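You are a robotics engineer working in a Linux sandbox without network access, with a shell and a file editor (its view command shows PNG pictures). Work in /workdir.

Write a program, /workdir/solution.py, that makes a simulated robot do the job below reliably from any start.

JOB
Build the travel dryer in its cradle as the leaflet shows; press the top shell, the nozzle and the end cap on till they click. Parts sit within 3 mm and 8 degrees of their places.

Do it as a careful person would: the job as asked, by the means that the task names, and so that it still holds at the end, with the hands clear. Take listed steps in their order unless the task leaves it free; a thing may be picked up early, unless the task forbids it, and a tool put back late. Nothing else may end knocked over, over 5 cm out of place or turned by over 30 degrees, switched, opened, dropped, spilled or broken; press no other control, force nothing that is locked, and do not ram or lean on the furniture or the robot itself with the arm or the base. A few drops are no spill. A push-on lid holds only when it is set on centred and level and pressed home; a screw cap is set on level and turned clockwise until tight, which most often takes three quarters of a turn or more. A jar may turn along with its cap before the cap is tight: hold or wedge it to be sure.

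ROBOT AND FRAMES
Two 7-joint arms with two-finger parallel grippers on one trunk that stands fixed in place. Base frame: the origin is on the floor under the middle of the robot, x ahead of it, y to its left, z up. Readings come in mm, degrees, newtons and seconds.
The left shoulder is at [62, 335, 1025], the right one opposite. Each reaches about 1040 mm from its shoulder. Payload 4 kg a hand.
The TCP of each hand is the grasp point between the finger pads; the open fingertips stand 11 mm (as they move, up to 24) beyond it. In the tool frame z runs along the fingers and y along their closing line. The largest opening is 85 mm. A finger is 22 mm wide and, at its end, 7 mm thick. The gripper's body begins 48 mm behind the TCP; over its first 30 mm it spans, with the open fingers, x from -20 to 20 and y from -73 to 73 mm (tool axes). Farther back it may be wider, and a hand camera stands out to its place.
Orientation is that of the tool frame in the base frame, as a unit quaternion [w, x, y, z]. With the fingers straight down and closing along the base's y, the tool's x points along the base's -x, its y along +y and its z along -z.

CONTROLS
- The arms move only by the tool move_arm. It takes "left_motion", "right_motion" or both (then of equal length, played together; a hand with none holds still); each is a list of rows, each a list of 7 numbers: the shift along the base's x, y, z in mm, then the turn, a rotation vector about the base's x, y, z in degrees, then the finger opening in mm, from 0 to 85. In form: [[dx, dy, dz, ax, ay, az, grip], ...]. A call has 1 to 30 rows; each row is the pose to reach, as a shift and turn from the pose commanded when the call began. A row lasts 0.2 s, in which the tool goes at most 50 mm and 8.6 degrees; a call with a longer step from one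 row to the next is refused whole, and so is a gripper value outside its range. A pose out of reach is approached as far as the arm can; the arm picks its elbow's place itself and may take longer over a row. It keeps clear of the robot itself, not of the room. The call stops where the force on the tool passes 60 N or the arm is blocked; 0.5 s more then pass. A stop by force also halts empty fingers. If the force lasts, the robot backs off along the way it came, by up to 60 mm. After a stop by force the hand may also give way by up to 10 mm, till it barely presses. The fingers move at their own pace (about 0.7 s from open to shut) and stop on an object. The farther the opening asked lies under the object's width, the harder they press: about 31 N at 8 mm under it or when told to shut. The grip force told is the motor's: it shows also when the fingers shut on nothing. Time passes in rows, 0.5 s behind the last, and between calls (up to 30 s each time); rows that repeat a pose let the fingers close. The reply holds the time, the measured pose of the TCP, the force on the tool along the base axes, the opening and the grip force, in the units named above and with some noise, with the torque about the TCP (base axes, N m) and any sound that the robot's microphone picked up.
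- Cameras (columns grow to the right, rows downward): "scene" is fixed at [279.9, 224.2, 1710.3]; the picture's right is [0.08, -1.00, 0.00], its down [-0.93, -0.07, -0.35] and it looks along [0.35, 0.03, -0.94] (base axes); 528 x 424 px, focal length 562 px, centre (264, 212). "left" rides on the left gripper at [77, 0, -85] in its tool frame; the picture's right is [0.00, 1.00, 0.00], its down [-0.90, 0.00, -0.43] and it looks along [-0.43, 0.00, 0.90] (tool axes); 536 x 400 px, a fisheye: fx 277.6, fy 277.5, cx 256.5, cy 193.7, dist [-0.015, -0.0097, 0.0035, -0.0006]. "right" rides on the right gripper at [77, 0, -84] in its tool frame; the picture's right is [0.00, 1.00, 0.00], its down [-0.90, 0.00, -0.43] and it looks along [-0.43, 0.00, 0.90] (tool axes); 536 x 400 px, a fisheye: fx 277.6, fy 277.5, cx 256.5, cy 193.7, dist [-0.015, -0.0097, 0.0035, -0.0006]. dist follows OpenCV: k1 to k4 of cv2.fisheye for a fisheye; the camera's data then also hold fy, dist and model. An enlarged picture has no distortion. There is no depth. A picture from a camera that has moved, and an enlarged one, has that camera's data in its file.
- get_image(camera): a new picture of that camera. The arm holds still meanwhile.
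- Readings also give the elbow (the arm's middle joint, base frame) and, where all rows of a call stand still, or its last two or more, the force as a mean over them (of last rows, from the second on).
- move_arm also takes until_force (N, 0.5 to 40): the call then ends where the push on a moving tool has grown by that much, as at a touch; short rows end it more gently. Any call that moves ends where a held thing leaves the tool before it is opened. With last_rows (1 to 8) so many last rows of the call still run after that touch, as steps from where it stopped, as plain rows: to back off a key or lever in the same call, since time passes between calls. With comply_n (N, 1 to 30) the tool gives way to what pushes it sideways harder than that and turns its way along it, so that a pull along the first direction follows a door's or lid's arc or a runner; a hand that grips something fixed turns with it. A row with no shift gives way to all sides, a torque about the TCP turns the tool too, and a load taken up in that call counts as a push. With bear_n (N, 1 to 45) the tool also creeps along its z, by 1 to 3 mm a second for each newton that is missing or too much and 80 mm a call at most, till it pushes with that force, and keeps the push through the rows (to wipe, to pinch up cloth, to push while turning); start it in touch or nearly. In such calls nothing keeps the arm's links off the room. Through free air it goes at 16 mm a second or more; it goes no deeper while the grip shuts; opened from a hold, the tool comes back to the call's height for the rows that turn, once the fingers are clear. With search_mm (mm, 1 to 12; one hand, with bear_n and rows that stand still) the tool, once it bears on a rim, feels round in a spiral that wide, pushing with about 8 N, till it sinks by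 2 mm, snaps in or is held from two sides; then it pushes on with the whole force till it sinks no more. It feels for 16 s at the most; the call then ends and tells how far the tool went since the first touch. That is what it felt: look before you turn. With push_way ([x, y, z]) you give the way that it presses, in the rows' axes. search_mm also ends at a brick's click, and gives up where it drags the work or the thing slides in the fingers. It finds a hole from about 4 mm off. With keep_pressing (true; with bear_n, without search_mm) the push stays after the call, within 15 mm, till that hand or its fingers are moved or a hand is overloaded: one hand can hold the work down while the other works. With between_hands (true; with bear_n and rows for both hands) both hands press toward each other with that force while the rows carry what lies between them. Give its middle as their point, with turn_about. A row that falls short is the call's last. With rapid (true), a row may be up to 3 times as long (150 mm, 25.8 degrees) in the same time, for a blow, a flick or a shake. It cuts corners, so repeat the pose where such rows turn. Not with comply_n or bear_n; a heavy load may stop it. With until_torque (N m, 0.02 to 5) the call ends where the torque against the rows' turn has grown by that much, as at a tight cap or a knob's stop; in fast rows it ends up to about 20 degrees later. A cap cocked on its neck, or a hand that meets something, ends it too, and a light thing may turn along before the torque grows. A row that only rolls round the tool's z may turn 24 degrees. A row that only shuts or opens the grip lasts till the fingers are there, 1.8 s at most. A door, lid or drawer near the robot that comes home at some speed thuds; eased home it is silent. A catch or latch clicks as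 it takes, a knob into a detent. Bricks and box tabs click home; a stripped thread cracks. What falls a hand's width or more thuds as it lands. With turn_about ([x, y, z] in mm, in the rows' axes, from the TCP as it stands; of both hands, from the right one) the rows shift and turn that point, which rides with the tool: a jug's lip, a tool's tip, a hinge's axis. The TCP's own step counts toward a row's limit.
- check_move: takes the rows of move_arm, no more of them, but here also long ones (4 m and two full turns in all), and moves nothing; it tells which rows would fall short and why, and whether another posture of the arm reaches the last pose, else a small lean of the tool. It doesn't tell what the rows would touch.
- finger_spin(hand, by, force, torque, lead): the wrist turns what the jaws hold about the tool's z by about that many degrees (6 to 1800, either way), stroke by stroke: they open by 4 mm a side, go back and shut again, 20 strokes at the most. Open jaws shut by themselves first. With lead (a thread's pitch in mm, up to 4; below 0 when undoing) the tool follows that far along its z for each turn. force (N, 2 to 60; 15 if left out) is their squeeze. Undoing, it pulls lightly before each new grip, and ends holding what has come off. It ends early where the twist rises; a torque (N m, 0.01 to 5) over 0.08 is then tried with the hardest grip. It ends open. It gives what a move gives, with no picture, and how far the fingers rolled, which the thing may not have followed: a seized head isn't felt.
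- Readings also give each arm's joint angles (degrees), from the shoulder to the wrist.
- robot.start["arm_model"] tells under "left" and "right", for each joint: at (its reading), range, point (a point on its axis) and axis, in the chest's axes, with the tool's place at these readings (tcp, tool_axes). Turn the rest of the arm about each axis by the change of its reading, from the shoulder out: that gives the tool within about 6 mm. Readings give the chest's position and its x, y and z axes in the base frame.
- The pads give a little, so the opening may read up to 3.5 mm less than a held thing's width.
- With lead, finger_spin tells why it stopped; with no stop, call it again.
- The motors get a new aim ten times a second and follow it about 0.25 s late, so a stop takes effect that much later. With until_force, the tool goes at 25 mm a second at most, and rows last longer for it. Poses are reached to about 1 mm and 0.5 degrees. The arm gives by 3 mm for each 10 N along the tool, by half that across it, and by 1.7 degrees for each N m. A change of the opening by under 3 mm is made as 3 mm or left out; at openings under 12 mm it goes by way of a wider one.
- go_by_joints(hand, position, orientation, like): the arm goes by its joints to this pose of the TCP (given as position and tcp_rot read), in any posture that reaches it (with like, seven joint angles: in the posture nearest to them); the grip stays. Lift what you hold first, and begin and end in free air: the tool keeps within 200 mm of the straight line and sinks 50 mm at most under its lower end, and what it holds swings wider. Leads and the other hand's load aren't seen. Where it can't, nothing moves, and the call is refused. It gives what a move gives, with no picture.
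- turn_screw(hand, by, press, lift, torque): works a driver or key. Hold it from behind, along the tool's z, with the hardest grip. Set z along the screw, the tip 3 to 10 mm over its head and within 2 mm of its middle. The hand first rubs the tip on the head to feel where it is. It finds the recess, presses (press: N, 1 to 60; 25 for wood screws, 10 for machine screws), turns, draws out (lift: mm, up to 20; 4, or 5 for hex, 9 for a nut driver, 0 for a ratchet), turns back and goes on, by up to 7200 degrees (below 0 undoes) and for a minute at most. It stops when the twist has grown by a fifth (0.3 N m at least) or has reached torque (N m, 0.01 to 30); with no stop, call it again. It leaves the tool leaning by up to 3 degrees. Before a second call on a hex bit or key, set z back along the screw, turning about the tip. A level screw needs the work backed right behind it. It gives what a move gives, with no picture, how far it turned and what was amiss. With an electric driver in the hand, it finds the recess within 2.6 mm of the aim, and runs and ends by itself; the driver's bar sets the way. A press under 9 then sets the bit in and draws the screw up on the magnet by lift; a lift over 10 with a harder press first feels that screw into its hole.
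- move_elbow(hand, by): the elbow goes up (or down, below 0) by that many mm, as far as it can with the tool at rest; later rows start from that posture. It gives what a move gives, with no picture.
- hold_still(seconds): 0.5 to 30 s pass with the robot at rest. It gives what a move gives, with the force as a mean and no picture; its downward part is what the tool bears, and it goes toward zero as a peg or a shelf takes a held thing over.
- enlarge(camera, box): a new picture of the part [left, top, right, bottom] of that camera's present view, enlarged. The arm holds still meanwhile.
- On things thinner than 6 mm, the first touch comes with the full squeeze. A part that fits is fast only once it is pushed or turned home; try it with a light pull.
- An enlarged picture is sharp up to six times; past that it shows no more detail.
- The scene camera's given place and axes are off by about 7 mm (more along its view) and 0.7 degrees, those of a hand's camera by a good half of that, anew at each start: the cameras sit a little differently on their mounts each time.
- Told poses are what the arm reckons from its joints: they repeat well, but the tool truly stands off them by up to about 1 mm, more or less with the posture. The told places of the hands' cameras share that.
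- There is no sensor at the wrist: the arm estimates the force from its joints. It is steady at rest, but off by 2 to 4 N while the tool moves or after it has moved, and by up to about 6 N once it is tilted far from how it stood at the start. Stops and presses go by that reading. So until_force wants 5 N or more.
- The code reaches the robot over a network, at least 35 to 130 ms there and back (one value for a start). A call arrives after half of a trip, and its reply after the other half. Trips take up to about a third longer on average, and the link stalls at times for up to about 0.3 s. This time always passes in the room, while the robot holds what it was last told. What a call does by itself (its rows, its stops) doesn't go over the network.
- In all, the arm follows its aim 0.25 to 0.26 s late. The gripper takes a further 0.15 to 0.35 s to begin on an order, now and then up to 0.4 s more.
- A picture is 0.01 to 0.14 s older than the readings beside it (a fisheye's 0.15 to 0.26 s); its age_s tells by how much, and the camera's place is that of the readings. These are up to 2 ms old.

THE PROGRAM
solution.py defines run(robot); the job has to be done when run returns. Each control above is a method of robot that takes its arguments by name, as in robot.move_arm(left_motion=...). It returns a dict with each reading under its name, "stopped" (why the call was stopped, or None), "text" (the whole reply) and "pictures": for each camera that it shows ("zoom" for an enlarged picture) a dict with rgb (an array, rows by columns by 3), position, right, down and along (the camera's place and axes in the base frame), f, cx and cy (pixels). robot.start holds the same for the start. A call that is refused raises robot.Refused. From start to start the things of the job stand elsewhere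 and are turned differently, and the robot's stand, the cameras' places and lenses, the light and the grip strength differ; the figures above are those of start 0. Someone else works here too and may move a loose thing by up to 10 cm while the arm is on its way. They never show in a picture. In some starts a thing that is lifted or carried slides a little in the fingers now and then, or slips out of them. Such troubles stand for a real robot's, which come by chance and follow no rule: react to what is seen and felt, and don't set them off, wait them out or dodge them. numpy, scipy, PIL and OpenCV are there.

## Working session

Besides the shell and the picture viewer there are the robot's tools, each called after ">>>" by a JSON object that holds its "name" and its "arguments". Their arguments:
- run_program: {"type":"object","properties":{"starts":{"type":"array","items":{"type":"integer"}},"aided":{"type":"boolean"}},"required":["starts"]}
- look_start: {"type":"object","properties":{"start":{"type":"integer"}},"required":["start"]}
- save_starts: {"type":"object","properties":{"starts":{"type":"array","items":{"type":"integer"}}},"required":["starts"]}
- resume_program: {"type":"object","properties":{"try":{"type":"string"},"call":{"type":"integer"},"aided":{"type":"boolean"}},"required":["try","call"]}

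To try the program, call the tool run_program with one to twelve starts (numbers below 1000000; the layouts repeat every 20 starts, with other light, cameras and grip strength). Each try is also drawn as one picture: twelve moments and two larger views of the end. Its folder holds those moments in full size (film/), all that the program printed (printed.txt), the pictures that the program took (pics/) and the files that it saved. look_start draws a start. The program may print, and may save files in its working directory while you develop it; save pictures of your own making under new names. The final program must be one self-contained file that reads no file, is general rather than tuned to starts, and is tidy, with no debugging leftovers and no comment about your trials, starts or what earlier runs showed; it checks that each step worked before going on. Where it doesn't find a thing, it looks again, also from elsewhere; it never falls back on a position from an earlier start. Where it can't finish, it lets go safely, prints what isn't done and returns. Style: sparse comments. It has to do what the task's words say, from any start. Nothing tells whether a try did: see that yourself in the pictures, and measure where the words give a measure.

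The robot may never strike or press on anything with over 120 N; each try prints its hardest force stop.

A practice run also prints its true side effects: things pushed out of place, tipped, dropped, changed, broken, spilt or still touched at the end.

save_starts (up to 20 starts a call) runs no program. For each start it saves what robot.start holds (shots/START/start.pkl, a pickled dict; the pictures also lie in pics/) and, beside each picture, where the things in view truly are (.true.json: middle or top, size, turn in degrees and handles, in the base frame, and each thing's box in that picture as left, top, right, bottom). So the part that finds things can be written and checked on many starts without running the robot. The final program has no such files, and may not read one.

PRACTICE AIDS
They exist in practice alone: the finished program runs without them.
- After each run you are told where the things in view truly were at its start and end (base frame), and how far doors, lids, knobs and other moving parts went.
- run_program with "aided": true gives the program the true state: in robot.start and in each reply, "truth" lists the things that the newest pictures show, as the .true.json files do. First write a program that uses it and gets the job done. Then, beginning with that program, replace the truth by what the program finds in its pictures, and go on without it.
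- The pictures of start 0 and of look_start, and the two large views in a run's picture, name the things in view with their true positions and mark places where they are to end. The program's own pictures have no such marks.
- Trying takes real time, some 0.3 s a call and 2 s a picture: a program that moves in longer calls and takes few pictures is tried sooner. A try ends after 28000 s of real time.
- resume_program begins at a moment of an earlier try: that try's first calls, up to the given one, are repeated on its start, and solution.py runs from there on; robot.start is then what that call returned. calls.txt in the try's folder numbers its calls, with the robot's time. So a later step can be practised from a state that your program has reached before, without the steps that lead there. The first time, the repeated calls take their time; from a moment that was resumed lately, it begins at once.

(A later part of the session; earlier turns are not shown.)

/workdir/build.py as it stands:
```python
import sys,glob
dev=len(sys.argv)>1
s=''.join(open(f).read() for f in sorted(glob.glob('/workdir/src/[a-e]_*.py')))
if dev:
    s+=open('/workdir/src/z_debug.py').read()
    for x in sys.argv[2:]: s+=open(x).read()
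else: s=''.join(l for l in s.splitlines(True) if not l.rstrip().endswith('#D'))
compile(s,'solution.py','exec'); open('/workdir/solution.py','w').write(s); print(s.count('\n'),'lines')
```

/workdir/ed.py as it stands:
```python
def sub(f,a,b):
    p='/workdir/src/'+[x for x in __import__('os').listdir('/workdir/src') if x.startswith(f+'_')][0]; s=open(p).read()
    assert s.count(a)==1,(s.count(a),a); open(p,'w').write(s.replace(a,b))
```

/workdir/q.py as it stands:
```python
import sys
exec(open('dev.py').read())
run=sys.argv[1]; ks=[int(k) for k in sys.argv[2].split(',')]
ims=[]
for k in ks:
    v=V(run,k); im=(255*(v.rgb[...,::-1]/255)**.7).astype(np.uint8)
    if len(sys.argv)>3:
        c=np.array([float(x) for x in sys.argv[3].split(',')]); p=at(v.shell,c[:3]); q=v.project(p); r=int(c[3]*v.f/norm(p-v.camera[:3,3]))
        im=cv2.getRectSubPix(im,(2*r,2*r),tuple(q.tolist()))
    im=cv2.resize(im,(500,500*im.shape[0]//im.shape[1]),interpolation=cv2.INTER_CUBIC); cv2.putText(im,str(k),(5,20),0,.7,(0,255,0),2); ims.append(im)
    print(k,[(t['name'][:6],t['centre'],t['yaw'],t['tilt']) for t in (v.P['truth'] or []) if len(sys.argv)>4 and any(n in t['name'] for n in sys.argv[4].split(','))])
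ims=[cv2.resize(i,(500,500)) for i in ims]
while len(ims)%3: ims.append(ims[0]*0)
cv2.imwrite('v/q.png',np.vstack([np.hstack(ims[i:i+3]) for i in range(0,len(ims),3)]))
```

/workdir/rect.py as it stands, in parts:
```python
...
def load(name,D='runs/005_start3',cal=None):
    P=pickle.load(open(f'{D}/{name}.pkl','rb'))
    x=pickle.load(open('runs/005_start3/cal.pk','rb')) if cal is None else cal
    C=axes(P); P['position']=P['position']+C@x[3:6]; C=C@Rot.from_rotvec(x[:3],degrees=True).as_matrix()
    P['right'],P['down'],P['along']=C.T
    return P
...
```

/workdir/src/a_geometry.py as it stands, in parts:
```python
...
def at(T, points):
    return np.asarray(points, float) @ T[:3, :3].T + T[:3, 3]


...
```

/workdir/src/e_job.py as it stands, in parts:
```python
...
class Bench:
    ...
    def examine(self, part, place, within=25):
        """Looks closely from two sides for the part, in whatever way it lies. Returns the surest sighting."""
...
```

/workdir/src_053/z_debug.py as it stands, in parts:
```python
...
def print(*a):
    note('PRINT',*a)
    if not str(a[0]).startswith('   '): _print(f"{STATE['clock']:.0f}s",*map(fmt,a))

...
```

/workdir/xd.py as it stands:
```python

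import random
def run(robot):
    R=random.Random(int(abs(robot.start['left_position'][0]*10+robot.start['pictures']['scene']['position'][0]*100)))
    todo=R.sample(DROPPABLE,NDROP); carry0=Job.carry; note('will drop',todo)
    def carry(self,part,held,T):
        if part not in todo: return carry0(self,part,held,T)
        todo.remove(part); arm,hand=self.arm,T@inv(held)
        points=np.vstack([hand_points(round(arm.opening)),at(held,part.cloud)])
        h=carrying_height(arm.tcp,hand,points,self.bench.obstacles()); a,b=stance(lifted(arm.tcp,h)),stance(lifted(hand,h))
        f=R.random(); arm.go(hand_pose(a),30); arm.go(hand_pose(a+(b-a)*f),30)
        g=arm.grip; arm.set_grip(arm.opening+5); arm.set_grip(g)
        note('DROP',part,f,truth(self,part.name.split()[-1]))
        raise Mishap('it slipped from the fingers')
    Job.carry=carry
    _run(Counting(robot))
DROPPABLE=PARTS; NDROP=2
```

```bash
cd /workdir && grep -B6 -A3 -E "fell short|met something" runs/053_start4[246]/log.txt | grep -vE "refit|short \[|push|pull| in hand|slid" | cut -c16-230
```

```text
2/log.txt-165s c113 p22 fan motor sits 0.51 [-0.05 -1.8 0.08] [1.4 -0.37 0.50] TRUE [743, 268, 786] -97 90
2/log.txt-178s c119 p24 switch block examine [859.9 40.1 770.0] [0.34 0.33 0.32 0.31] T[855.7 84.0 764.0][56.6 -81.7 -53.6] TRUE [570, 87, 750] 125 0
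2/log.txt-206s c121 p25 switch block leads [0.34 0.31 0.08 0.07] [[861.4 157.4] [862.7 -150.0] [859.3 -169.3] [861.8 -168.4]] TRUE [570, 87, 750] 125 0
2/log.txt-215s c125 p27 switch block examine [861.4 157.4 770.0] [0.28 0.22 0.22 0.21] T[858.0 158.8 771.2][79.5 73.8 67.9] TRUE [570, 87, 750] 125 0
2/log.txt:253s c130 p27 PRINT switch block: the hand fell short (out of reach); trying again
2/log.txt-269s c143 p32 nozzle survey 0.77 T[597.7 374.9 766.0][0.36 -3.2 -1.5]
2/log.txt-269s c143 p32 cold shot button survey 0.77 T[580.9 -22.6 750.5][-0.00 -0.00 10.7]
2/log.txt-269s c143 p32 capacitor survey 0.75 T[557.7 234.9 750.5][0.00 -0.00 142.2]

4/log.txt-308s c170 p36 end cap survey 0.70 T[596.9 560.2 768.5][0.33 0.01 -1.4]
4/log.txt-308s c170 p36 fan motor survey 0.54 T[837.3 571.8 760.0][-0.00 -0.00 -0.20]
4/log.txt-308s c170 p36 mouth grille survey 0.52 T[687.5 447.2 742.5][-90.0 0.02 -0.02]
4/log.txt-308s c170 p36 mouth grille leads [0.52 0.40 0.38 0.34] [[687.5 447.2] [852.8 121.5] [680.4 455.0] [691.6 452.5]]
4/log.txt-346s c174 p38 mouth grille examine [852.8 121.5 770.0] [0.36 0.33 0.30 0.22] T[836.8 144.5 761.0][-0.31 -0.28 91.8] TRUE [686, 446, 749] -103 19
4/log.txt-346s c175 p38 mouth grille take [687.6 452.2 768.0 63.1 11.0 -8.6 0.00] put [573.7 397.9 764.2 90.0 -0.00 0.00 0.00] 42 False
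4/log.txt:366s c181 p38 PRINT mouth grille: the fingers met something on their way down; trying again
4/log.txt-369s c184 p38 mouth grille take [687.6 452.2 768.0 63.1 11.0 -8.6 0.00] put [573.7 397.9 764.2 90.0 -0.00 0.00 0.00] 42 False
4/log.txt-373s c187 p39 mouth grille glance [0.38] T[685.6 446.9 744.6][-48.9 -99.5 75.7]
4/log.txt-383s c192 p41 mouth grille examine [686.4 447.6 770.0] [0.38 0.38 0.37 0.31] T[686.7 447.6 744.7][63.8 81.3 89.6] TRUE [686, 446, 749] -103 19

6/log.txt-187s c81 p28 switch block survey 0.63 T[555.0 88.3 750.5][-0.00 0.00 -157.5]
6/log.txt-187s c81 p28 end cap survey 0.61 T[596.7 512.7 768.5][0.31 -0.02 1.8]
6/log.txt-187s c81 p28 mouth grille survey 0.44 T[693.2 408.7 742.5][-90.0 -0.47 0.47]
6/log.txt-187s c81 p28 mouth grille leads [0.44 0.42 0.36 0.30] [[693.2 408.7] [694.3 409.8] [682.2 499.4] [663.9 -46.4]]
6/log.txt-226s c85 p30 mouth grille examine [682.2 499.4 770.0] [] None TRUE [694, 404, 751] -88 25
6/log.txt-226s c86 p30 mouth grille take [693.1 410.2 767.3 87.4 -35.7 2.6 0.00] put [682.3 404.0 774.3 89.6 30.0 -0.21 0.00] 42 False
6/log.txt:244s c90 p30 PRINT mouth grille: the fingers met something on their way down; trying again
6/log.txt-247s c93 p30 mouth grille take [693.1 410.2 767.3 87.4 -35.7 2.6 0.00] put [682.3 404.0 774.3 89.6 30.0 -0.21 0.00] 42 False
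6/log.txt-249s c96 p31 mouth grille glance [0.49] T[692.3 399.8 747.5][-13.3 -138.6 89.7]
6/log.txt-249s c97 p31 mouth grille take [692.8 405.5 767.3 88.5 -35.8 2.0 0.00] put [682.3 404.0 774.3 89.6 30.0 -0.21 0.00] 42 False
```

```bash
cd /workdir && python3 - <<'EOF'
from ed import sub
sub('e','return -210 < x < 130','return -210 < x < 105')
sub('e','''            seen = self.examine(part, place, within)
            if within > 25 and seen.sure > 0.25:
                seen = self.examine(part, at(seen.pose, part.middle))
''','''            try:
                seen = self.examine(part, place, within)
                if within > 25 and seen.sure > 0.25:
                    seen = self.examine(part, at(seen.pose, part.middle))
            except Mishap:
                continue
''')
EOF
python3 - <<'EOF'
import json,glob
xs=[]
for n in range(20):
    f=glob.glob(f'/workdir/shots/{n}/**/*scene*.true.json',recursive=True)
    if not f: continue
    t=json.load(open(f[0])); t=t if isinstance(t,list) else t.get('things',t)
    P={x['name']:x.get('centre') for x in t}
    b=P['bottom shell']
    ps=[(k,c) for k,c in P.items() if k in('intake screen','mouth grille','heater','fan motor','switch block','cold shot button','cord inlet','capacitor','top shell','slim nozzle','end cap')]
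    print(n,b[1],min(c[0] for k,c in ps)-743,max(c[0] for k,c in ps)-743,min(c[1] for k,c in ps)-b[1],max(c[1] for k,c in ps)-b[1])
EOF
python3 build.py dev xd.py
```

```text
1739 lines
Traceback (most recent call last):
  File "<stdin>", line 8, in <module>
KeyError: 'bottom shell'
```

```bash
cd /workdir && python3 - <<'EOF'
import json,glob
for n in range(20):
    P={}
    for f in glob.glob(f'/workdir/shots/{n}/**/*.true.json',recursive=True):
        t=json.load(open(f)); 
        if isinstance(t,dict): t=[v for v in t.values() if isinstance(v,list) and v and isinstance(v[0],dict)][0]
        P|={x['name']:x.get('centre') for x in t}
    b=P.get('bottom shell',[0,0,0])
    ps=[(k,c) for k,c in P.items() if k in('intake screen','mouth grille','heater','fan motor','switch block','cold shot button','cord inlet','capacitor','top shell','slim nozzle','end cap')]
    if ps: print(n,len(ps),b[1],min(c[0] for k,c in ps)-743,max(c[0] for k,c in ps)-743,min(c[1] for k,c in ps)-b[1],max(c[1] for k,c in ps)-b[1])
EOF
```

```text
0 11 0 -176.0 60.0 -9.0 511.0
1 11 0 -184.0 47.0 -80.0 475.0
2 11 243.0 -189.0 82.0 -272.0 239.0
3 11 293.0 -182.0 87.0 -282.0 228.0
4 11 343.0 -184.0 93.0 -227.0 235.0
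5 11 0 -178.0 51.0 100.0 611.0
6 11 0 -191.0 46.0 37.0 511.0
7 11 0 -200.0 32.0 -78.0 461.0
8 11 243.0 -203.0 68.0 -244.0 244.0
9 11 0 -183.0 44.0 -5.0 529.0
10 11 0 -189.0 41.0 -27.0 512.0
11 11 0 -171.0 48.0 58.0 515.0
12 11 0 -189.0 53.0 -22.0 511.0
13 11 0 -179.0 37.0 -59.0 461.0
14 11 293.0 -190.0 58.0 -349.0 233.0
15 11 243.0 -199.0 51.0 -201.0 243.0
16 11 293.0 -189.0 52.0 -303.0 249.0
17 11 0 -185.0 33.0 88.0 513.0
18 11 343.0 -184.0 63.0 -329.0 232.0
19 11 0 -185.0 20.0 -28.0 521.0
```

```bash
cd /workdir && python3 - <<'EOF'
from ed import sub
sub('e','return -210 < x < 105','return -214 < x < 108')
EOF
python3 build.py dev xd.py
```

```text
1739 lines
```

>>> {"name": "run_program", "arguments": {"starts": [40,41,50,51,57,42,44,46,71,79,63,65], "aided": true}}

```text
start 40: the program ran to its end; ended at 765 s after 565 calls; force stops 0; side effects: none; picture: runs/054_start40/film.png
truly, at the start (base frame, mm): heater middle [750.0, 412.0, 760.0], turned -168.0 degrees; fan motor middle [773.0, 499.0, 760.0], turned -85.0 degrees; mouth grille middle [682.0, 420.0, 761.0], turned 0.0 degrees; intake screen middle [682.0, 500.0, 764.0], turned 0.0 degrees; cold shot button middle [608.0, -9.0, 750.0], turned -133.0 degrees; switch block middle [567.0, 216.0, 750.0], turned 95.0 degrees; capacitor middle [568.0, 270.0, 750.0], turned -33.0 degrees; cord inlet middle [803.0, 296.0, 750.0], turned 40.0 degrees; top shell middle [713.0, 110.0, 763.0], turned -100.0 degrees; slim nozzle middle [596.0, 410.0, 766.0], turned 90.0 degrees; end cap middle [595.0, 511.0, 769.0], turned 180.0 degrees; new fan middle [668.0, -53.0, 752.0], turned -90.0 degrees; filter cap middle [728.0, -188.0, 884.0], turned -25.0 degrees
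truly, at the end (base frame, mm): heater middle [743.0, 271.0, 786.0], turned -92.0 degrees; fan motor middle [743.0, 318.0, 786.0], turned -89.0 degrees; mouth grille middle [743.0, 240.0, 786.0], turned 0.0 degrees; intake screen middle [743.0, 347.0, 786.0], turned -3.0 degrees; cold shot button middle [700.0, 300.0, 785.0], turned -90.0 degrees; switch block middle [672.0, 300.0, 785.0], turned -90.0 degrees; capacitor middle [642.0, 306.0, 785.0], turned -90.0 degrees; top shell middle [690.0, 292.0, 801.0], turned -90.0 degrees; slim nozzle middle [743.0, 206.0, 785.0], turned 13.0 degrees; end cap middle [743.0, 366.0, 786.0], turned 178.0 degrees; bottom shell middle [690.0, 292.0, 771.0], turned -90.0 degrees; travel dryer leaflet middle [933.0, 301.0, 873.0], turned -90.0 degrees; new fan middle [668.0, -53.0, 752.0], turned -90.0 degrees; little funnel middle [703.0, -416.0, 762.0], turned -90.0 degrees
246s switch block: it slipped from the fingers; trying again
307s cold shot button: it slipped from the fingers; trying again
540s capacitor: it is not between the fingers as it should be; trying again

start 41: the program ran to its end; ended at 497 s after 377 calls; force stops 0; side effects: none; picture: runs/054_start41/film.png
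truly, at the start (base frame, mm): heater middle [756.0, 403.0, 760.0], turned -159.0 degrees; fan motor middle [790.0, 475.0, 760.0], turned -79.0 degrees; mouth grille middle [682.0, 370.0, 761.0], turned 0.0 degrees; intake screen middle [682.0, 450.0, 764.0], turned 0.0 degrees; cold shot button middle [615.0, -80.0, 750.0], turned -176.0 degrees; switch block middle [559.0, 145.0, 750.0], turned 84.0 degrees; capacitor middle [620.0, -14.0, 750.0], turned -62.0 degrees; cord inlet middle [583.0, 61.0, 750.0], turned 150.0 degrees; top shell middle [730.0, 48.0, 763.0], turned -90.0 degrees; slim nozzle middle [596.0, 360.0, 766.0], turned 90.0 degrees; end cap middle [595.0, 461.0, 769.0], turned 180.0 degrees; bottom shell middle [690.0, 243.0, 771.0], turned -90.0 degrees; filter cap middle [728.0, -238.0, 884.0], turned -25.0 degrees; new fan middle [668.0, -103.0, 752.0], turned -90.0 degrees; blow-dryer body middle [749.0, -192.0, 813.0], turned -25.0 degrees
truly, at the end (base frame, mm): heater middle [743.0, 221.0, 786.0], turned -75.0 degrees; fan motor middle [744.0, 268.0, 786.0], turned -90.0 degrees; mouth grille middle [743.0, 189.0, 786.0], turned 180.0 degrees; intake screen middle [743.0, 297.0, 786.0], turned -10.0 degrees; cold shot button middle [700.0, 250.0, 785.0], turned -89.0 degrees; switch block middle [671.0, 250.0, 785.0], turned -90.0 degrees; capacitor middle [641.0, 256.0, 785.0], turned -90.0 degrees; cord inlet middle [618.0, 256.0, 785.0], turned -90.0 degrees; top shell middle [690.0, 242.0, 801.0], turned -90.0 degrees; slim nozzle middle [743.0, 156.0, 785.0], turned 177.0 degrees; end cap middle [743.0, 316.0, 786.0], turned 179.0 degrees; bottom shell middle [690.0, 242.0, 771.0], turned -90.0 degrees; travel dryer leaflet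 middle [940.0, 261.0, 873.0], turned -91.0 degrees; filter cap middle [728.0, -238.0, 884.0], turned -25.0 degrees; new fan middle [668.0, -103.0, 752.0], turned -90.0 degrees
84s mouth grille: it slipped from the fingers; trying again
242s switch block: it slipped from the fingers; trying again

start 50: the program ran to its end; ended at 3870 s after 822 calls; force stops 0; side effects: none; picture: runs/054_start50/film.png
truly, at the start (base frame, mm): heater middle [784.0, 428.0, 760.0], turned 178.0 degrees; fan motor middle [770.0, 512.0, 760.0], turned -116.0 degrees; mouth grille middle [682.0, 420.0, 761.0], turned 0.0 degrees; intake screen middle [682.0, 500.0, 764.0], turned 0.0 degrees; cold shot button middle [697.0, 464.0, 750.0], turned -133.0 degrees; switch block middle [554.0, 260.0, 750.0], turned 174.0 degrees; capacitor middle [596.0, 186.0, 750.0], turned 82.0 degrees; cord inlet middle [584.0, -27.0, 750.0], turned 93.0 degrees; top shell middle [723.0, 79.0, 763.0], turned -86.0 degrees; slim nozzle middle [596.0, 410.0, 766.0], turned 90.0 degrees; end cap middle [595.0, 511.0, 769.0], turned 180.0 degrees; new fan middle [668.0, -53.0, 752.0], turned -90.0 degrees; filter cap middle [728.0, -188.0, 884.0], turned -25.0 degrees; lint basket middle [728.0, -188.0, 883.0], turned -90.0 degrees
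truly, at the end (base frame, mm): heater middle [743.0, 272.0, 786.0], turned -105.0 degrees; fan motor middle [744.0, 318.0, 786.0], turned -103.0 degrees; mouth grille middle [743.0, 240.0, 786.0], turned -1.0 degrees; intake screen middle [743.0, 347.0, 786.0], turned -1.0 degrees; cold shot button middle [700.0, 300.0, 785.0], turned -90.0 degrees; switch block middle [671.0, 300.0, 785.0], turned -90.0 degrees; capacitor middle [596.0, 186.0, 750.0], turned 82.0 degrees; cord inlet middle [584.0, -27.0, 750.0], turned 93.0 degrees; top shell middle [723.0, 79.0, 763.0], turned -86.0 degrees; slim nozzle middle [596.0, 410.0, 766.0], turned 90.0 degrees; end cap middle [595.0, 511.0, 769.0], turned 180.0 degrees; bottom shell middle [690.0, 293.0, 771.0], turned -90.0 degrees; travel dryer leaflet middle [941.0, 285.0, 873.0], turned -91.0 degrees; new fan middle [668.0, -53.0, 752.0], turned -90.0 degrees; little funnel middle [703.0, -416.0, 762.0], turned -90.0 degrees
109s heater: it slipped from the fingers; trying again
2355s cord inlet: it is not between the fingers as it should be; trying again
3303s cord inlet: it is not between the fingers as it should be; trying again
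3851s Giving up: the cord inlet will not go into its place. Not done: cord inlet, capacitor, top shell, nozzle, end cap

start 51: the program ran to its end; ended at 1596 s after 1195 calls; force stops 0; side effects: none; picture: runs/054_start51/film.png
truly, at the start (base frame, mm): heater middle [791.0, 440.0, 760.0], turned 154.0 degrees; fan motor middle [754.0, 515.0, 760.0], turned -95.0 degrees; mouth grille middle [682.0, 420.0, 761.0], turned 0.0 degrees; intake screen middle [682.0, 500.0, 764.0], turned 0.0 degrees; cold shot button middle [608.0, 114.0, 750.0], turned 62.0 degrees; switch block middle [589.0, 179.0, 750.0], turned -169.0 degrees; capacitor middle [572.0, 332.0, 750.0], turned -86.0 degrees; cord inlet middle [577.0, 58.0, 750.0], turned 46.0 degrees; top shell middle [733.0, 107.0, 761.0], turned -4.0 degrees; slim nozzle middle [596.0, 410.0, 766.0], turned 90.0 degrees; end cap middle [595.0, 511.0, 769.0], turned 180.0 degrees; new fan middle [668.0, -53.0, 752.0], turned -90.0 degrees
truly, at the end (base frame, mm): heater middle [743.0, 272.0, 786.0], turned -92.0 degrees; fan motor middle [743.0, 318.0, 786.0], turned 1.0 degrees; mouth grille middle [743.0, 240.0, 786.0], turned -17.0 degrees; intake screen middle [743.0, 347.0, 786.0], turned 157.0 degrees; cold shot button middle [700.0, 300.0, 785.0], turned -90.0 degrees; switch block middle [671.0, 300.0, 785.0], turned -90.0 degrees; capacitor middle [641.0, 307.0, 785.0], turned -91.0 degrees; cord inlet middle [619.0, 307.0, 785.0], turned -90.0 degrees; top shell middle [690.0, 292.0, 801.0], turned -90.0 degrees; slim nozzle middle [743.0, 206.0, 786.0], turned 19.0 degrees; end cap middle [597.0, 511.0, 768.0], turned 180.0 degrees; bottom shell middle [690.0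, 292.0, 771.0], turned -90.0 degrees; travel dryer leaflet middle [943.0, 302.0, 873.0], turned -89.0 degrees; little funnel middle [703.0, -416.0, 762.0], turned -90.0 degrees
222s fan motor: it does not sit in its place; trying again
468s cold shot button: it slipped from the fingers; trying again
724s end cap: it slipped from the fingers; trying again
840s end cap: it does not click onto the barrel; trying again
907s end cap: it does not click onto the barrel; trying again
975s end cap: it does not click onto the barrel; trying again
1044s end cap: it does not click onto the barrel; trying again
1112s end cap: it does not click onto the barrel; trying again
1178s end cap: it does not click onto the barrel; trying again
1248s end cap: it does not click onto the barrel; trying again
1315s end cap: it does not click onto the barrel; trying again
1383s end cap: it does not click onto the barrel; trying again
1448s end cap: it does not click onto the barrel; trying again
1515s end cap: it does not click onto the barrel; trying again
1585s end cap: it does not click onto the barrel; trying again
1585s Giving up: the end cap will not go into its place. Not done: end cap

start 57: the program ran to its end; ended at 526 s after 357 calls; force stops 0; side effects: none; picture: runs/054_start57/film.png
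truly, at the start (base frame, mm): heater middle [776.0, 407.0, 760.0], turned -174.0 degrees; fan motor middle [748.0, 513.0, 760.0], turned -109.0 degrees; mouth grille middle [682.0, 420.0, 761.0], turned 0.0 degrees; intake screen middle [682.0, 500.0, 764.0], turned 0.0 degrees; cold shot button middle [577.0, 315.0, 750.0], turned -89.0 degrees; switch block middle [569.0, 230.0, 750.0], turned 105.0 degrees; capacitor middle [717.0, 448.0, 750.0], turned 174.0 degrees; cord inlet middle [558.0, 94.0, 750.0], turned -162.0 degrees; top shell middle [677.0, 88.0, 761.0], turned -89.0 degrees; slim nozzle middle [596.0, 410.0, 766.0], turned 90.0 degrees; end cap middle [595.0, 511.0, 769.0], turned 180.0 degrees; new fan middle [668.0, -53.0, 752.0], turned -90.0 degrees
truly, at the end (base frame, mm): heater middle [743.0, 271.0, 786.0], turned -77.0 degrees; fan motor middle [743.0, 318.0, 786.0], turned -95.0 degrees; mouth grille middle [743.0, 240.0, 786.0], turned 0.0 degrees; intake screen middle [743.0, 347.0, 786.0], turned -2.0 degrees; cold shot button middle [700.0, 300.0, 785.0], turned -90.0 degrees; switch block middle [671.0, 300.0, 785.0], turned -90.0 degrees; capacitor middle [641.0, 306.0, 785.0], turned 89.0 degrees; cord inlet middle [619.0, 306.0, 785.0], turned -91.0 degrees; top shell middle [690.0, 292.0, 801.0], turned -90.0 degrees; slim nozzle middle [743.0, 206.0, 786.0], turned -3.0 degrees; end cap middle [743.0, 366.0, 786.0], turned 178.0 degrees; bottom shell middle [690.0, 292.0, 771.0], turned -90.0 degrees; travel dryer leaflet middle [933.0, 301.0, 873.0], turned -88.0 degrees; little funnel middle [703.0, -416.0, 762.0], turned -90.0 degrees
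71s intake screen: it slipped from the fingers; trying again
314s capacitor: it slipped from the fingers; trying again

start 42: the program ran to its end; ended at 704 s after 475 calls; force stops 0; side effects: none; picture: runs/054_start42/film.png
truly, at the start (base frame, mm): heater middle [757.0, 365.0, 760.0], turned 176.0 degrees; fan motor middle [825.0, 482.0, 760.0], turned -107.0 degrees; mouth grille middle [682.0, 370.0, 761.0], turned 0.0 degrees; intake screen middle [682.0, 450.0, 764.0], turned 0.0 degrees; cold shot button middle [579.0, -29.0, 750.0], turned -77.0 degrees; switch block middle [570.0, 87.0, 750.0], turned 125.0 degrees; capacitor middle [554.0, 234.0, 750.0], turned 53.0 degrees; cord inlet middle [818.0, 235.0, 750.0], turned -66.0 degrees; top shell middle [731.0, 69.0, 763.0], turned -86.0 degrees; slim nozzle middle [596.0, 360.0, 766.0], turned 90.0 degrees; end cap middle [595.0, 461.0, 769.0], turned 180.0 degrees; bottom shell middle [690.0, 243.0, 771.0], turned -90.0 degrees
truly, at the end (base frame, mm): heater middle [743.0, 222.0, 786.0], turned -67.0 degrees; fan motor middle [744.0, 268.0, 786.0], turned -88.0 degrees; mouth grille middle [743.0, 190.0, 786.0], turned -1.0 degrees; intake screen middle [743.0, 297.0, 786.0], turned 0.0 degrees; cold shot button middle [700.0, 249.0, 785.0], turned -91.0 degrees; switch block middle [671.0, 250.0, 785.0], turned -90.0 degrees; capacitor middle [641.0, 256.0, 785.0], turned 90.0 degrees; cord inlet middle [619.0, 256.0, 785.0], turned -91.0 degrees; top shell middle [690.0, 242.0, 801.0], turned -90.0 degrees; slim nozzle middle [743.0, 156.0, 786.0], turned 173.0 degrees; end cap middle [743.0, 316.0, 786.0], turned 179.0 degrees; bottom shell middle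 [690.0, 242.0, 771.0], turned -90.0 degrees; travel dryer leaflet middle [943.0, 224.0, 873.0], turned -90.0 degrees; filter cap middle [728.0, -238.0, 884.0], turned -25.0 degrees; new fan middle [668.0, -103.0, 752.0], turned -90.0 degrees
253s switch block: it slipped from the fingers; trying again
338s cord inlet: it is not between the fingers as it should be; trying again
430s cord inlet: it slipped from the fingers; trying again

start 44: the program ran to its end; ended at 378 s after 211 calls; force stops 0; side effects: none; picture: runs/054_start44/film.png
truly, at the start (base frame, mm): heater middle [781.0, 482.0, 760.0], turned 179.0 degrees; fan motor middle [836.0, 578.0, 760.0], turned -118.0 degrees; mouth grille middle [682.0, 470.0, 761.0], turned 0.0 degrees; intake screen middle [682.0, 550.0, 764.0], turned 0.0 degrees; cold shot button middle [683.0, 255.0, 750.0], turned -94.0 degrees; switch block middle [577.0, 178.0, 750.0], turned -156.0 degrees; capacitor middle [613.0, 116.0, 750.0], turned 12.0 degrees; cord inlet middle [559.0, 314.0, 750.0], turned 19.0 degrees; top shell middle [730.0, 148.0, 763.0], turned -90.0 degrees; slim nozzle middle [596.0, 460.0, 766.0], turned 90.0 degrees; end cap middle [595.0, 561.0, 769.0], turned 180.0 degrees; filter cap middle [728.0, -138.0, 884.0], turned -25.0 degrees; lint basket middle [728.0, -138.0, 883.0], turned -90.0 degrees; new fan middle [668.0, -3.0, 752.0], turned -90.0 degrees; bottom shell middle [690.0, 343.0, 771.0], turned -90.0 degrees
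truly, at the end (base frame, mm): heater middle [781.0, 482.0, 760.0], turned 179.0 degrees; fan motor middle [836.0, 578.0, 760.0], turned -118.0 degrees; mouth grille middle [682.0, 470.0, 761.0], turned 0.0 degrees; intake screen middle [683.0, 550.0, 763.0], turned 0.0 degrees; cold shot button middle [683.0, 255.0, 750.0], turned -94.0 degrees; switch block middle [577.0, 178.0, 750.0], turned -156.0 degrees; capacitor middle [613.0, 116.0, 750.0], turned 12.0 degrees; cord inlet middle [559.0, 314.0, 750.0], turned 19.0 degrees; top shell middle [730.0, 148.0, 763.0], turned -90.0 degrees; slim nozzle middle [596.0, 460.0, 766.0], turned 90.0 degrees; end cap middle [597.0, 560.0, 769.0], turned 0.0 degrees; bottom shell middle [690.0, 343.0, 771.0], turned -90.0 degrees; travel dryer leaflet middle [934.0, 325.0, 873.0], turned -91.0 degrees; square lotion bottle middle [708.0, -433.0, 779.0], turned -82.0 degrees
67s intake screen: it slipped from the fingers; trying again
92s intake screen: the fingers met something on their way down; trying again
106s intake screen: the fingers met something on their way down; trying again
126s intake screen: it is not between the fingers as it should be; trying again
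144s intake screen: it slipped from the fingers; trying again
165s intake screen: the fingers met something on their way down; trying again
177s intake screen: the fingers met something on their way down; trying again
233s intake screen: the fingers met something on their way down; trying again
247s intake screen: the fingers met something on their way down; trying again
274s intake screen: it is not between the fingers as it should be; trying again
300s intake screen: the fingers met something on their way down; trying again
319s intake screen: it is not between the fingers as it should be; trying again
376s Giving up: the intake screen will not go into its place. Not done: intake screen, mouth grille, heater, fan motor, switch block, cold shot button, cord inlet, capacitor, top shell, nozzle, end cap

start 46: the program ran to its end; ended at 697 s after 327 calls; force stops 0; side effects: none; picture: runs/054_start46/film.png
truly, at the start (base frame, mm): heater middle [776.0, 420.0, 760.0], turned -174.0 degrees; fan motor middle [789.0, 495.0, 760.0], turned -135.0 degrees; mouth grille middle [682.0, 420.0, 761.0], turned 0.0 degrees; intake screen middle [682.0, 500.0, 764.0], turned 0.0 degrees; cold shot button middle [562.0, 160.0, 750.0], turned 40.0 degrees; switch block middle [552.0, 91.0, 750.0], turned 113.0 degrees; capacitor middle [604.0, 107.0, 750.0], turned -20.0 degrees; cord inlet middle [605.0, 37.0, 750.0], turned 83.0 degrees; top shell middle [730.0, 98.0, 763.0], turned -90.0 degrees; slim nozzle middle [596.0, 410.0, 766.0], turned 90.0 degrees; end cap middle [595.0, 511.0, 769.0], turned 180.0 degrees; bottom shell middle [690.0, 293.0, 771.0], turned -90.0 degrees; filter cap middle [728.0, -188.0, 884.0], turned -25.0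 degrees
truly, at the end (base frame, mm): heater middle [743.0, 271.0, 786.0], turned -118.0 degrees; fan motor middle [743.0, 318.0, 786.0], turned -95.0 degrees; mouth grille middle [743.0, 240.0, 786.0], turned 0.0 degrees; intake screen middle [743.0, 347.0, 786.0], turned -1.0 degrees; cold shot button middle [712.0, 322.0, 746.0], turned -94.0 degrees; switch block middle [671.0, 301.0, 785.0], turned -90.0 degrees; capacitor middle [604.0, 107.0, 750.0], turned -20.0 degrees; cord inlet middle [605.0, 37.0, 750.0], turned 83.0 degrees; top shell middle [730.0, 98.0, 763.0], turned -90.0 degrees; slim nozzle middle [596.0, 410.0, 766.0], turned 90.0 degrees; end cap middle [595.0, 511.0, 769.0], turned 180.0 degrees; bottom shell middle [690.0, 293.0, 771.0], turned -90.0 degrees; travel dryer leaflet middle [938.0, 335.0, 873.0], turned -92.0 degrees; new fan middle [668.0, -53.0, 752.0], turned -90.0 degrees; little funnel middle [703.0, -416.0, 762.0], turned -90.0 degrees
91s mouth grille: it slipped from the fingers; trying again
138s mouth grille: the fingers met something on their way down; trying again
338s cold shot button: it slipped from the fingers; trying again
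390s cold shot button: the hand has no way to take it; trying again
420s cold shot button: the hand has no way to take it; trying again
447s cold shot button: the hand has no way to take it; trying again
468s cold shot button: the hand has no way to take it; trying again
493s cold shot button: the hand has no way to take it; trying again
516s cold shot button: the hand has no way to take it; trying again
539s cold shot button: the hand has no way to take it; trying again
562s cold shot button: the hand has no way to take it; trying again
585s cold shot button: the hand has no way to take it; trying again
606s cold shot button: the hand has no way to take it; trying again
632s cold shot button: the hand has no way to take it; trying again
655s cold shot button: the hand has no way to take it; trying again
681s cold shot button: the hand has no way to take it; trying again
681s Giving up: the cold shot button will not go into its place. Not done: cold shot button, cord inlet, capacitor, top shell, nozzle, end cap

start 71: the program ran to its end; ended at 864 s after 581 calls; force stops 0; side effects: none; picture: runs/054_start71/film.png
truly, at the start (base frame, mm): heater middle [791.0, 440.0, 760.0], turned 154.0 degrees; fan motor middle [754.0, 515.0, 760.0], turned -95.0 degrees; mouth grille middle [682.0, 420.0, 761.0], turned 0.0 degrees; intake screen middle [682.0, 500.0, 764.0], turned 0.0 degrees; cold shot button middle [608.0, 114.0, 750.0], turned 62.0 degrees; switch block middle [589.0, 179.0, 750.0], turned -169.0 degrees; capacitor middle [572.0, 332.0, 750.0], turned -86.0 degrees; cord inlet middle [577.0, 58.0, 750.0], turned 46.0 degrees; top shell middle [733.0, 107.0, 761.0], turned -4.0 degrees; slim nozzle middle [596.0, 410.0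, 766.0], turned 90.0 degrees; end cap middle [595.0, 511.0, 769.0], turned 180.0 degrees; square lotion bottle middle [708.0, -483.0, 779.0], turned -82.0 degrees; little funnel middle [703.0, -416.0, 762.0], turned -90.0 degrees; bottom shell middle [690.0, 293.0, 771.0], turned -90.0 degrees; square spray bottle middle [788.0, -483.0, 779.0], turned -82.0 degrees; filter cap middle [728.0, -188.0, 884.0], turned -25.0 degrees
truly, at the end (base frame, mm): heater middle [743.0, 270.0, 786.0], turned -100.0 degrees; fan motor middle [743.0, 318.0, 786.0], turned -98.0 degrees; mouth grille middle [743.0, 239.0, 786.0], turned -3.0 degrees; intake screen middle [743.0, 347.0, 786.0], turned -4.0 degrees; cold shot button middle [700.0, 300.0, 785.0], turned -90.0 degrees; switch block middle [671.0, 300.0, 785.0], turned -90.0 degrees; capacitor middle [642.0, 306.0, 785.0], turned -90.0 degrees; cord inlet middle [619.0, 307.0, 785.0], turned -90.0 degrees; top shell middle [690.0, 292.0, 801.0], turned -90.0 degrees; slim nozzle middle [743.0, 206.0, 785.0], turned 31.0 degrees; end cap middle [743.0, 366.0, 786.0], turned 178.0 degrees; bottom shell middle [690.0, 292.0, 771.0], turned -90.0 degrees; travel dryer leaflet middle [943.0, 302.0, 873.0], turned -89.0 degrees; new fan middle [668.0, -53.0, 752.0], turned -90.0 degrees; little funnel middle [703.0, -416.0, 762.0], turned -90.0 degrees
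307s fan motor: it does not sit in its place; trying again
378s switch block: it slipped from the fingers; trying again
562s top shell: it is not between the fingers as it should be; trying again
602s top shell: it is not between the fingers as it should be; trying again
722s nozzle: it slipped from the fingers; trying again

start 79: the program ran to its end; ended at 720 s after 501 calls; force stops 0; side effects: none; picture: runs/054_start79/film.png
truly, at the start (base frame, mm): heater middle [763.0, 409.0, 760.0], turned -174.0 degrees; fan motor middle [761.0, 521.0, 760.0], turned -140.0 degrees; mouth grille middle [682.0, 420.0, 761.0], turned 0.0 degrees; intake screen middle [682.0, 500.0, 764.0], turned 0.0 degrees; cold shot button middle [576.0, 327.0, 750.0], turned 91.0 degrees; switch block middle [580.0, 52.0, 750.0], turned 84.0 degrees; capacitor middle [558.0, -28.0, 750.0], turned 180.0 degrees; cord inlet middle [584.0, 100.0, 750.0], turned 126.0 degrees; top shell middle [706.0, 79.0, 763.0], turned 85.0 degrees; slim nozzle middle [596.0, 410.0, 766.0], turned 90.0 degrees; end cap middle [595.0, 511.0, 769.0], turned 180.0 degrees; new fan middle [668.0, -53.0, 752.0], turned -90.0 degrees; filter cap middle [728.0, -188.0, 884.0], turned -25.0 degrees; lint basket middle [728.0, -188.0, 883.0], turned -90.0 degrees; bottom shell middle [690.0, 293.0, 771.0], turned -90.0 degrees
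truly, at the end (base frame, mm): heater middle [743.0, 271.0, 786.0], turned 180.0 degrees; fan motor middle [744.0, 318.0, 786.0], turned -94.0 degrees; mouth grille middle [743.0, 239.0, 786.0], turned 0.0 degrees; intake screen middle [743.0, 346.0, 786.0], turned -8.0 degrees; cold shot button middle [701.0, 301.0, 785.0], turned -90.0 degrees; switch block middle [672.0, 300.0, 785.0], turned -90.0 degrees; capacitor middle [642.0, 307.0, 785.0], turned -90.0 degrees; cord inlet middle [619.0, 307.0, 785.0], turned -90.0 degrees; top shell middle [690.0, 292.0, 801.0], turned -90.0 degrees; slim nozzle middle [743.0, 206.0, 786.0], turned 169.0 degrees; end cap middle [743.0, 366.0, 786.0], turned 179.0 degrees; bottom shell middle [690.0, 292.0, 771.0], turned -90.0 degrees; travel dryer leaflet middle [931.0, 315.0, 873.0], turned -91.0 degrees; little funnel middle [703.0, -416.0, 762.0], turned -90.0 degrees
119s heater: it slipped from the fingers; trying again
270s cold shot button: it is not between the fingers as it should be; trying again
324s cold shot button: it slipped from the fingers; trying again

start 63: the program ran to its end; ended at 687 s after 463 calls; force stops 0; side effects: none; picture: runs/054_start63/film.png
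truly, at the start (base frame, mm): heater middle [766.0, 425.0, 760.0], turned 152.0 degrees; fan motor middle [830.0, 521.0, 760.0], turned -130.0 degrees; mouth grille middle [682.0, 420.0, 761.0], turned 0.0 degrees; intake screen middle [682.0, 500.0, 764.0], turned 0.0 degrees; cold shot button middle [623.0, 182.0, 750.0], turned -84.0 degrees; switch block middle [568.0, 178.0, 750.0], turned 60.0 degrees; capacitor middle [593.0, 11.0, 750.0], turned -13.0 degrees; cord inlet middle [562.0, 288.0, 750.0], turned 100.0 degrees; top shell middle [730.0, 98.0, 763.0], turned -90.0 degrees; slim nozzle middle [596.0, 410.0, 766.0], turned 90.0 degrees; end cap middle [595.0, 511.0, 769.0], turned 180.0 degrees; bottom shell middle [690.0, 293.0, 771.0], turned -90.0 degrees; new fan middle [668.0, -53.0, 752.0], turned -90.0 degrees; filter cap middle [728.0, -188.0, 884.0], turned -25.0 degrees
truly, at the end (base frame, mm): heater middle [743.0, 271.0, 786.0], turned -89.0 degrees; fan motor middle [743.0, 318.0, 786.0], turned -89.0 degrees; mouth grille middle [743.0, 240.0, 786.0], turned 0.0 degrees; intake screen middle [743.0, 347.0, 786.0], turned -25.0 degrees; cold shot button middle [700.0, 300.0, 785.0], turned -90.0 degrees; switch block middle [671.0, 300.0, 785.0], turned -89.0 degrees; capacitor middle [641.0, 306.0, 785.0], turned 90.0 degrees; cord inlet middle [618.0, 307.0, 785.0], turned -90.0 degrees; top shell middle [690.0, 292.0, 801.0], turned -90.0 degrees; slim nozzle middle [743.0, 206.0, 785.0], turned 15.0 degrees; end cap middle [743.0, 366.0, 786.0], turned 178.0 degrees; bottom shell middle [690.0, 292.0, 771.0], turned -90.0 degrees; travel dryer leaflet middle [939.0, 255.0, 873.0], turned -91.0 degrees; new fan middle [668.0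, -53.0, 752.0], turned -90.0 degrees; little funnel middle [703.0, -416.0, 762.0], turned -90.0 degrees
189s switch block: it slipped from the fingers; trying again
279s cord inlet: it slipped from the fingers; trying again

start 65: the program ran to its end; ended at 730 s after 489 calls; force stops 0; side effects: none; picture: runs/054_start65/film.png
truly, at the start (base frame, mm): heater middle [794.0, 542.0, 760.0], turned -171.0 degrees; fan motor middle [784.0, 610.0, 760.0], turned -96.0 degrees; mouth grille middle [682.0, 520.0, 761.0], turned 0.0 degrees; intake screen middle [682.0, 600.0, 764.0], turned 0.0 degrees; cold shot button middle [573.0, 418.0, 750.0], turned -72.0 degrees; switch block middle [604.0, 254.0, 750.0], turned 74.0 degrees; capacitor middle [590.0, 100.0, 750.0], turned 131.0 degrees; cord inlet middle [565.0, 197.0, 750.0], turned 96.0 degrees; top shell middle [734.0, 195.0, 763.0], turned -92.0 degrees; slim nozzle middle [596.0, 510.0, 766.0], turned 90.0 degrees; end cap middle [595.0, 611.0, 769.0], turned 180.0 degrees; filter cap middle [728.0, -88.0, 884.0], turned -25.0 degrees; lint basket middle [728.0, -88.0, 883.0], turned -90.0 degrees; new fan middle [668.0, 47.0, 752.0], turned -90.0 degrees; blow-dryer body middle [750.0, -42.0, 813.0], turned -25.0 degrees; bottom shell middle [690.0, 393.0, 771.0], turned -90.0 degrees
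truly, at the end (base frame, mm): heater middle [743.0, 371.0, 786.0], turned -99.0 degrees; fan motor middle [744.0, 418.0, 786.0], turned -97.0 degrees; mouth grille middle [743.0, 340.0, 786.0], turned 0.0 degrees; intake screen middle [743.0, 447.0, 786.0], turned 0.0 degrees; cold shot button middle [701.0, 400.0, 785.0], turned -90.0 degrees; switch block middle [672.0, 400.0, 785.0], turned -90.0 degrees; capacitor middle [642.0, 406.0, 785.0], turned 90.0 degrees; cord inlet middle [619.0, 407.0, 785.0], turned -90.0 degrees; top shell middle [690.0, 392.0, 801.0], turned -90.0 degrees; slim nozzle middle [744.0, 305.0, 785.0], turned -20.0 degrees; end cap middle [743.0, 466.0, 786.0], turned 178.0 degrees; bottom shell middle [690.0, 392.0, 771.0], turned -90.0 degrees; travel dryer leaflet middle [935.0, 395.0, 873.0], turned -90.0 degrees; new fan middle [668.0, 47.0, 752.0], turned -90.0 degrees
89s mouth grille: it slipped from the fingers; trying again
491s top shell: it slipped from the fingers; trying again
573s top shell: it is not between the fingers as it should be; trying again
592s top shell: it is not between the fingers as it should be; trying again
```

```bash
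cd /workdir; F='refit|short \[|push|pull| in hand|slid|grip '; grep -vE "$F" runs/054_start50/log.txt | grep -E "shell|inlet" | sed -n 1,30p | cut -c1-220; python3 q.py 054_start50 1,3,4,5
```

```text
15s c6 p2 shell 0.60 0.88 T[743.6 292.4 785.3][-0.00 -0.00 -0.06]
21s c12 p5 top shell survey 0.43 T[777.0 82.7 749.0][2.5 4.8 -175.7]
264s c198 p37 top shell survey 0.79 T[776.8 82.5 748.8][-0.37 -1.1 4.1]
264s c198 p37 cord inlet survey 0.50 T[661.9 321.5 748.0][62.2 -73.5 62.2]
264s c198 p37 cord inlet leads [[0.50 [661.9 321.5]] [0.49 [661.9 321.5]] [0.49 [666.1 323.3]] [0.49 [662.3 324.0]]]
301s c202 p39 cord inlet examine [661.9 321.5 748.0] [0.51 0.50 0.39 0.36] T[662.8 322.8 748.0][60.8 -74.3 60.8] TRUE [584, -27, 750] 93 0
339s c206 p41 cord inlet examine [703.2 292.2 785.3] [0.52 0.49 0.34 0.33] T[662.1 324.8 750.7][-114.9 138.6 0.00] TRUE [584, -27, 750] 93 0
378s c210 p43 cord inlet examine [662.1 324.8 750.7] [0.55 0.53 0.48 0.41] T[662.0 323.2 748.0][60.8 -74.3 60.8] TRUE [584, -27, 750] 93 0
378s c211 p43 cord inlet drag [663.1 346.7 773.1 -0.00 -45.0 0.00 0.00] [6.9 39.4 0.00]
418s c221 p45 cord inlet examine [668.9 362.6 748.0] [0.47 0.46 0.45 0.40] T[703.6 325.8 769.9][117.1 -113.1 39.7] TRUE [584, -27, 750] 93 0
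451s c223 p46 cord inlet leads [0.51 0.40 0.37] [[663.2 324.6] [661.6 322.2] [662.9 325.0]] TRUE [584, -27, 750] 93 0
461s c227 p48 cord inlet examine [663.2 324.6 750.7] [0.54 0.54 0.46 0.38] T[661.2 325.2 752.0][-74.4 -60.6 60.6] TRUE [584, -27, 750] 93 0
500s c231 p50 cord inlet examine [661.2 325.2 752.0] [0.56 0.55 0.41 0.41] T[662.2 322.8 748.0][60.5 -74.5 60.5] TRUE [584, -27, 750] 93 0
500s c232 p50 cord inlet drag [663.3 346.3 773.1 -0.00 -45.0 0.00 0.00] [6.9 39.4 0.00]
538s c242 p52 cord inlet examine [669.2 362.2 748.0] [0.43 0.42 0.37 0.35] T[626.0 388.0 784.9][0.68 -152.2 -65.2] TRUE [584, -27, 750] 93 0
571s c244 p53 cord inlet leads [0.48 0.48 0.47 0.43] [[662.7 324.4] [671.8 322.9] [662.7 324.4] [651.9 327.0]] TRUE [584, -27, 750] 93 0
580s c250 p56 cord inlet changes [[0.78 [741.2 217.2 778.0]] [0.78 [812.0 428.9 754.0]] [0.67 [736.7 364.0 780.0]] [0.59 [812.3 417.7 754.0]]]
587s c254 p58 cord inlet examine [741.2 217.2 778.0] [0.29 0.21 0.21 0.19] T[735.6 240.9 789.7][125.1 45.7 79.0] TRUE [584, -27, 750] 93 0
626s c258 p60 cord inlet examine [812.0 428.9 754.0] [0.06 0.05 0.04 0.04] T[822.6 420.6 755.5][85.4 50.0 93.7] TRUE [584, -27, 750] 93 0
650s c262 p62 cord inlet examine [736.7 364.0 780.0] [0.43 0.41 0.39 0.38] T[699.1 331.6 771.2][111.5 110.4 -31.9] TRUE [584, -27, 750] 93 0
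688s c266 p64 cord inlet examine [703.2 292.2 785.3] [0.47 0.39 0.39 0.14] T[627.7 397.9 788.9][-20.3 -134.6 -83.3] TRUE [584, -27, 750] 93 0
727s c270 p66 cord inlet examine [627.7 397.9 788.9] [0.47 0.47 0.46 0.45] T[619.6 409.1 792.7][4.7 -172.2 16.5] TRUE [584, -27, 750] 93 0
727s c271 p66 cord inlet take [622.2 394.9 808.6 -90.3 41.5 7.7 -0.00] put [566.6 274.0 769.0 -60.0 -32.5 -18.8 0.00] 16 False
764s c275 p67 cord inlet glance [0.39] T[617.2 412.1 792.7][2.1 -172.1 16.3]
772s c280 p69 cord inlet examine [619.6 409.1 792.7] [0.43 0.42 0.41 0.41] T[616.0 411.3 798.1][134.6 22.2 78.4] TRUE [584, -27, 750] 93 0
805s c282 p70 cord inlet leads [0.56 0.53 0.52 0.52] [[663.6 320.2] [663.9 321.7] [669.0 323.4] [663.9 321.7]] TRUE [584, -27, 750] 93 0
815s c286 p72 cord inlet examine [663.6 320.2 750.6] [0.54 0.53 0.52 0.47] T[662.6 322.8 748.0][60.8 -74.3 60.8] TRUE [584, -27, 750] 93 0
815s c287 p72 cord inlet drag [663.8 346.3 773.1 0.00 -45.0 0.00 0.00] [6.9 39.4 0.00]
857s c297 p74 cord inlet examine [669.6 362.2 748.0] [0.48 0.41 0.38 0.37] T[622.8 387.1 783.4][-9.6 -153.6 -47.6] TRUE [584, -27, 750] 93 0
890s c299 p75 cord inlet leads [0.65 0.64 0.63 0.61] [[609.4 396.7] [609.4 396.7] [611.1 398.2] [609.5 397.0]] TRUE [584, -27, 750] 93 0
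1 []
3 []
4 []
5 []
```

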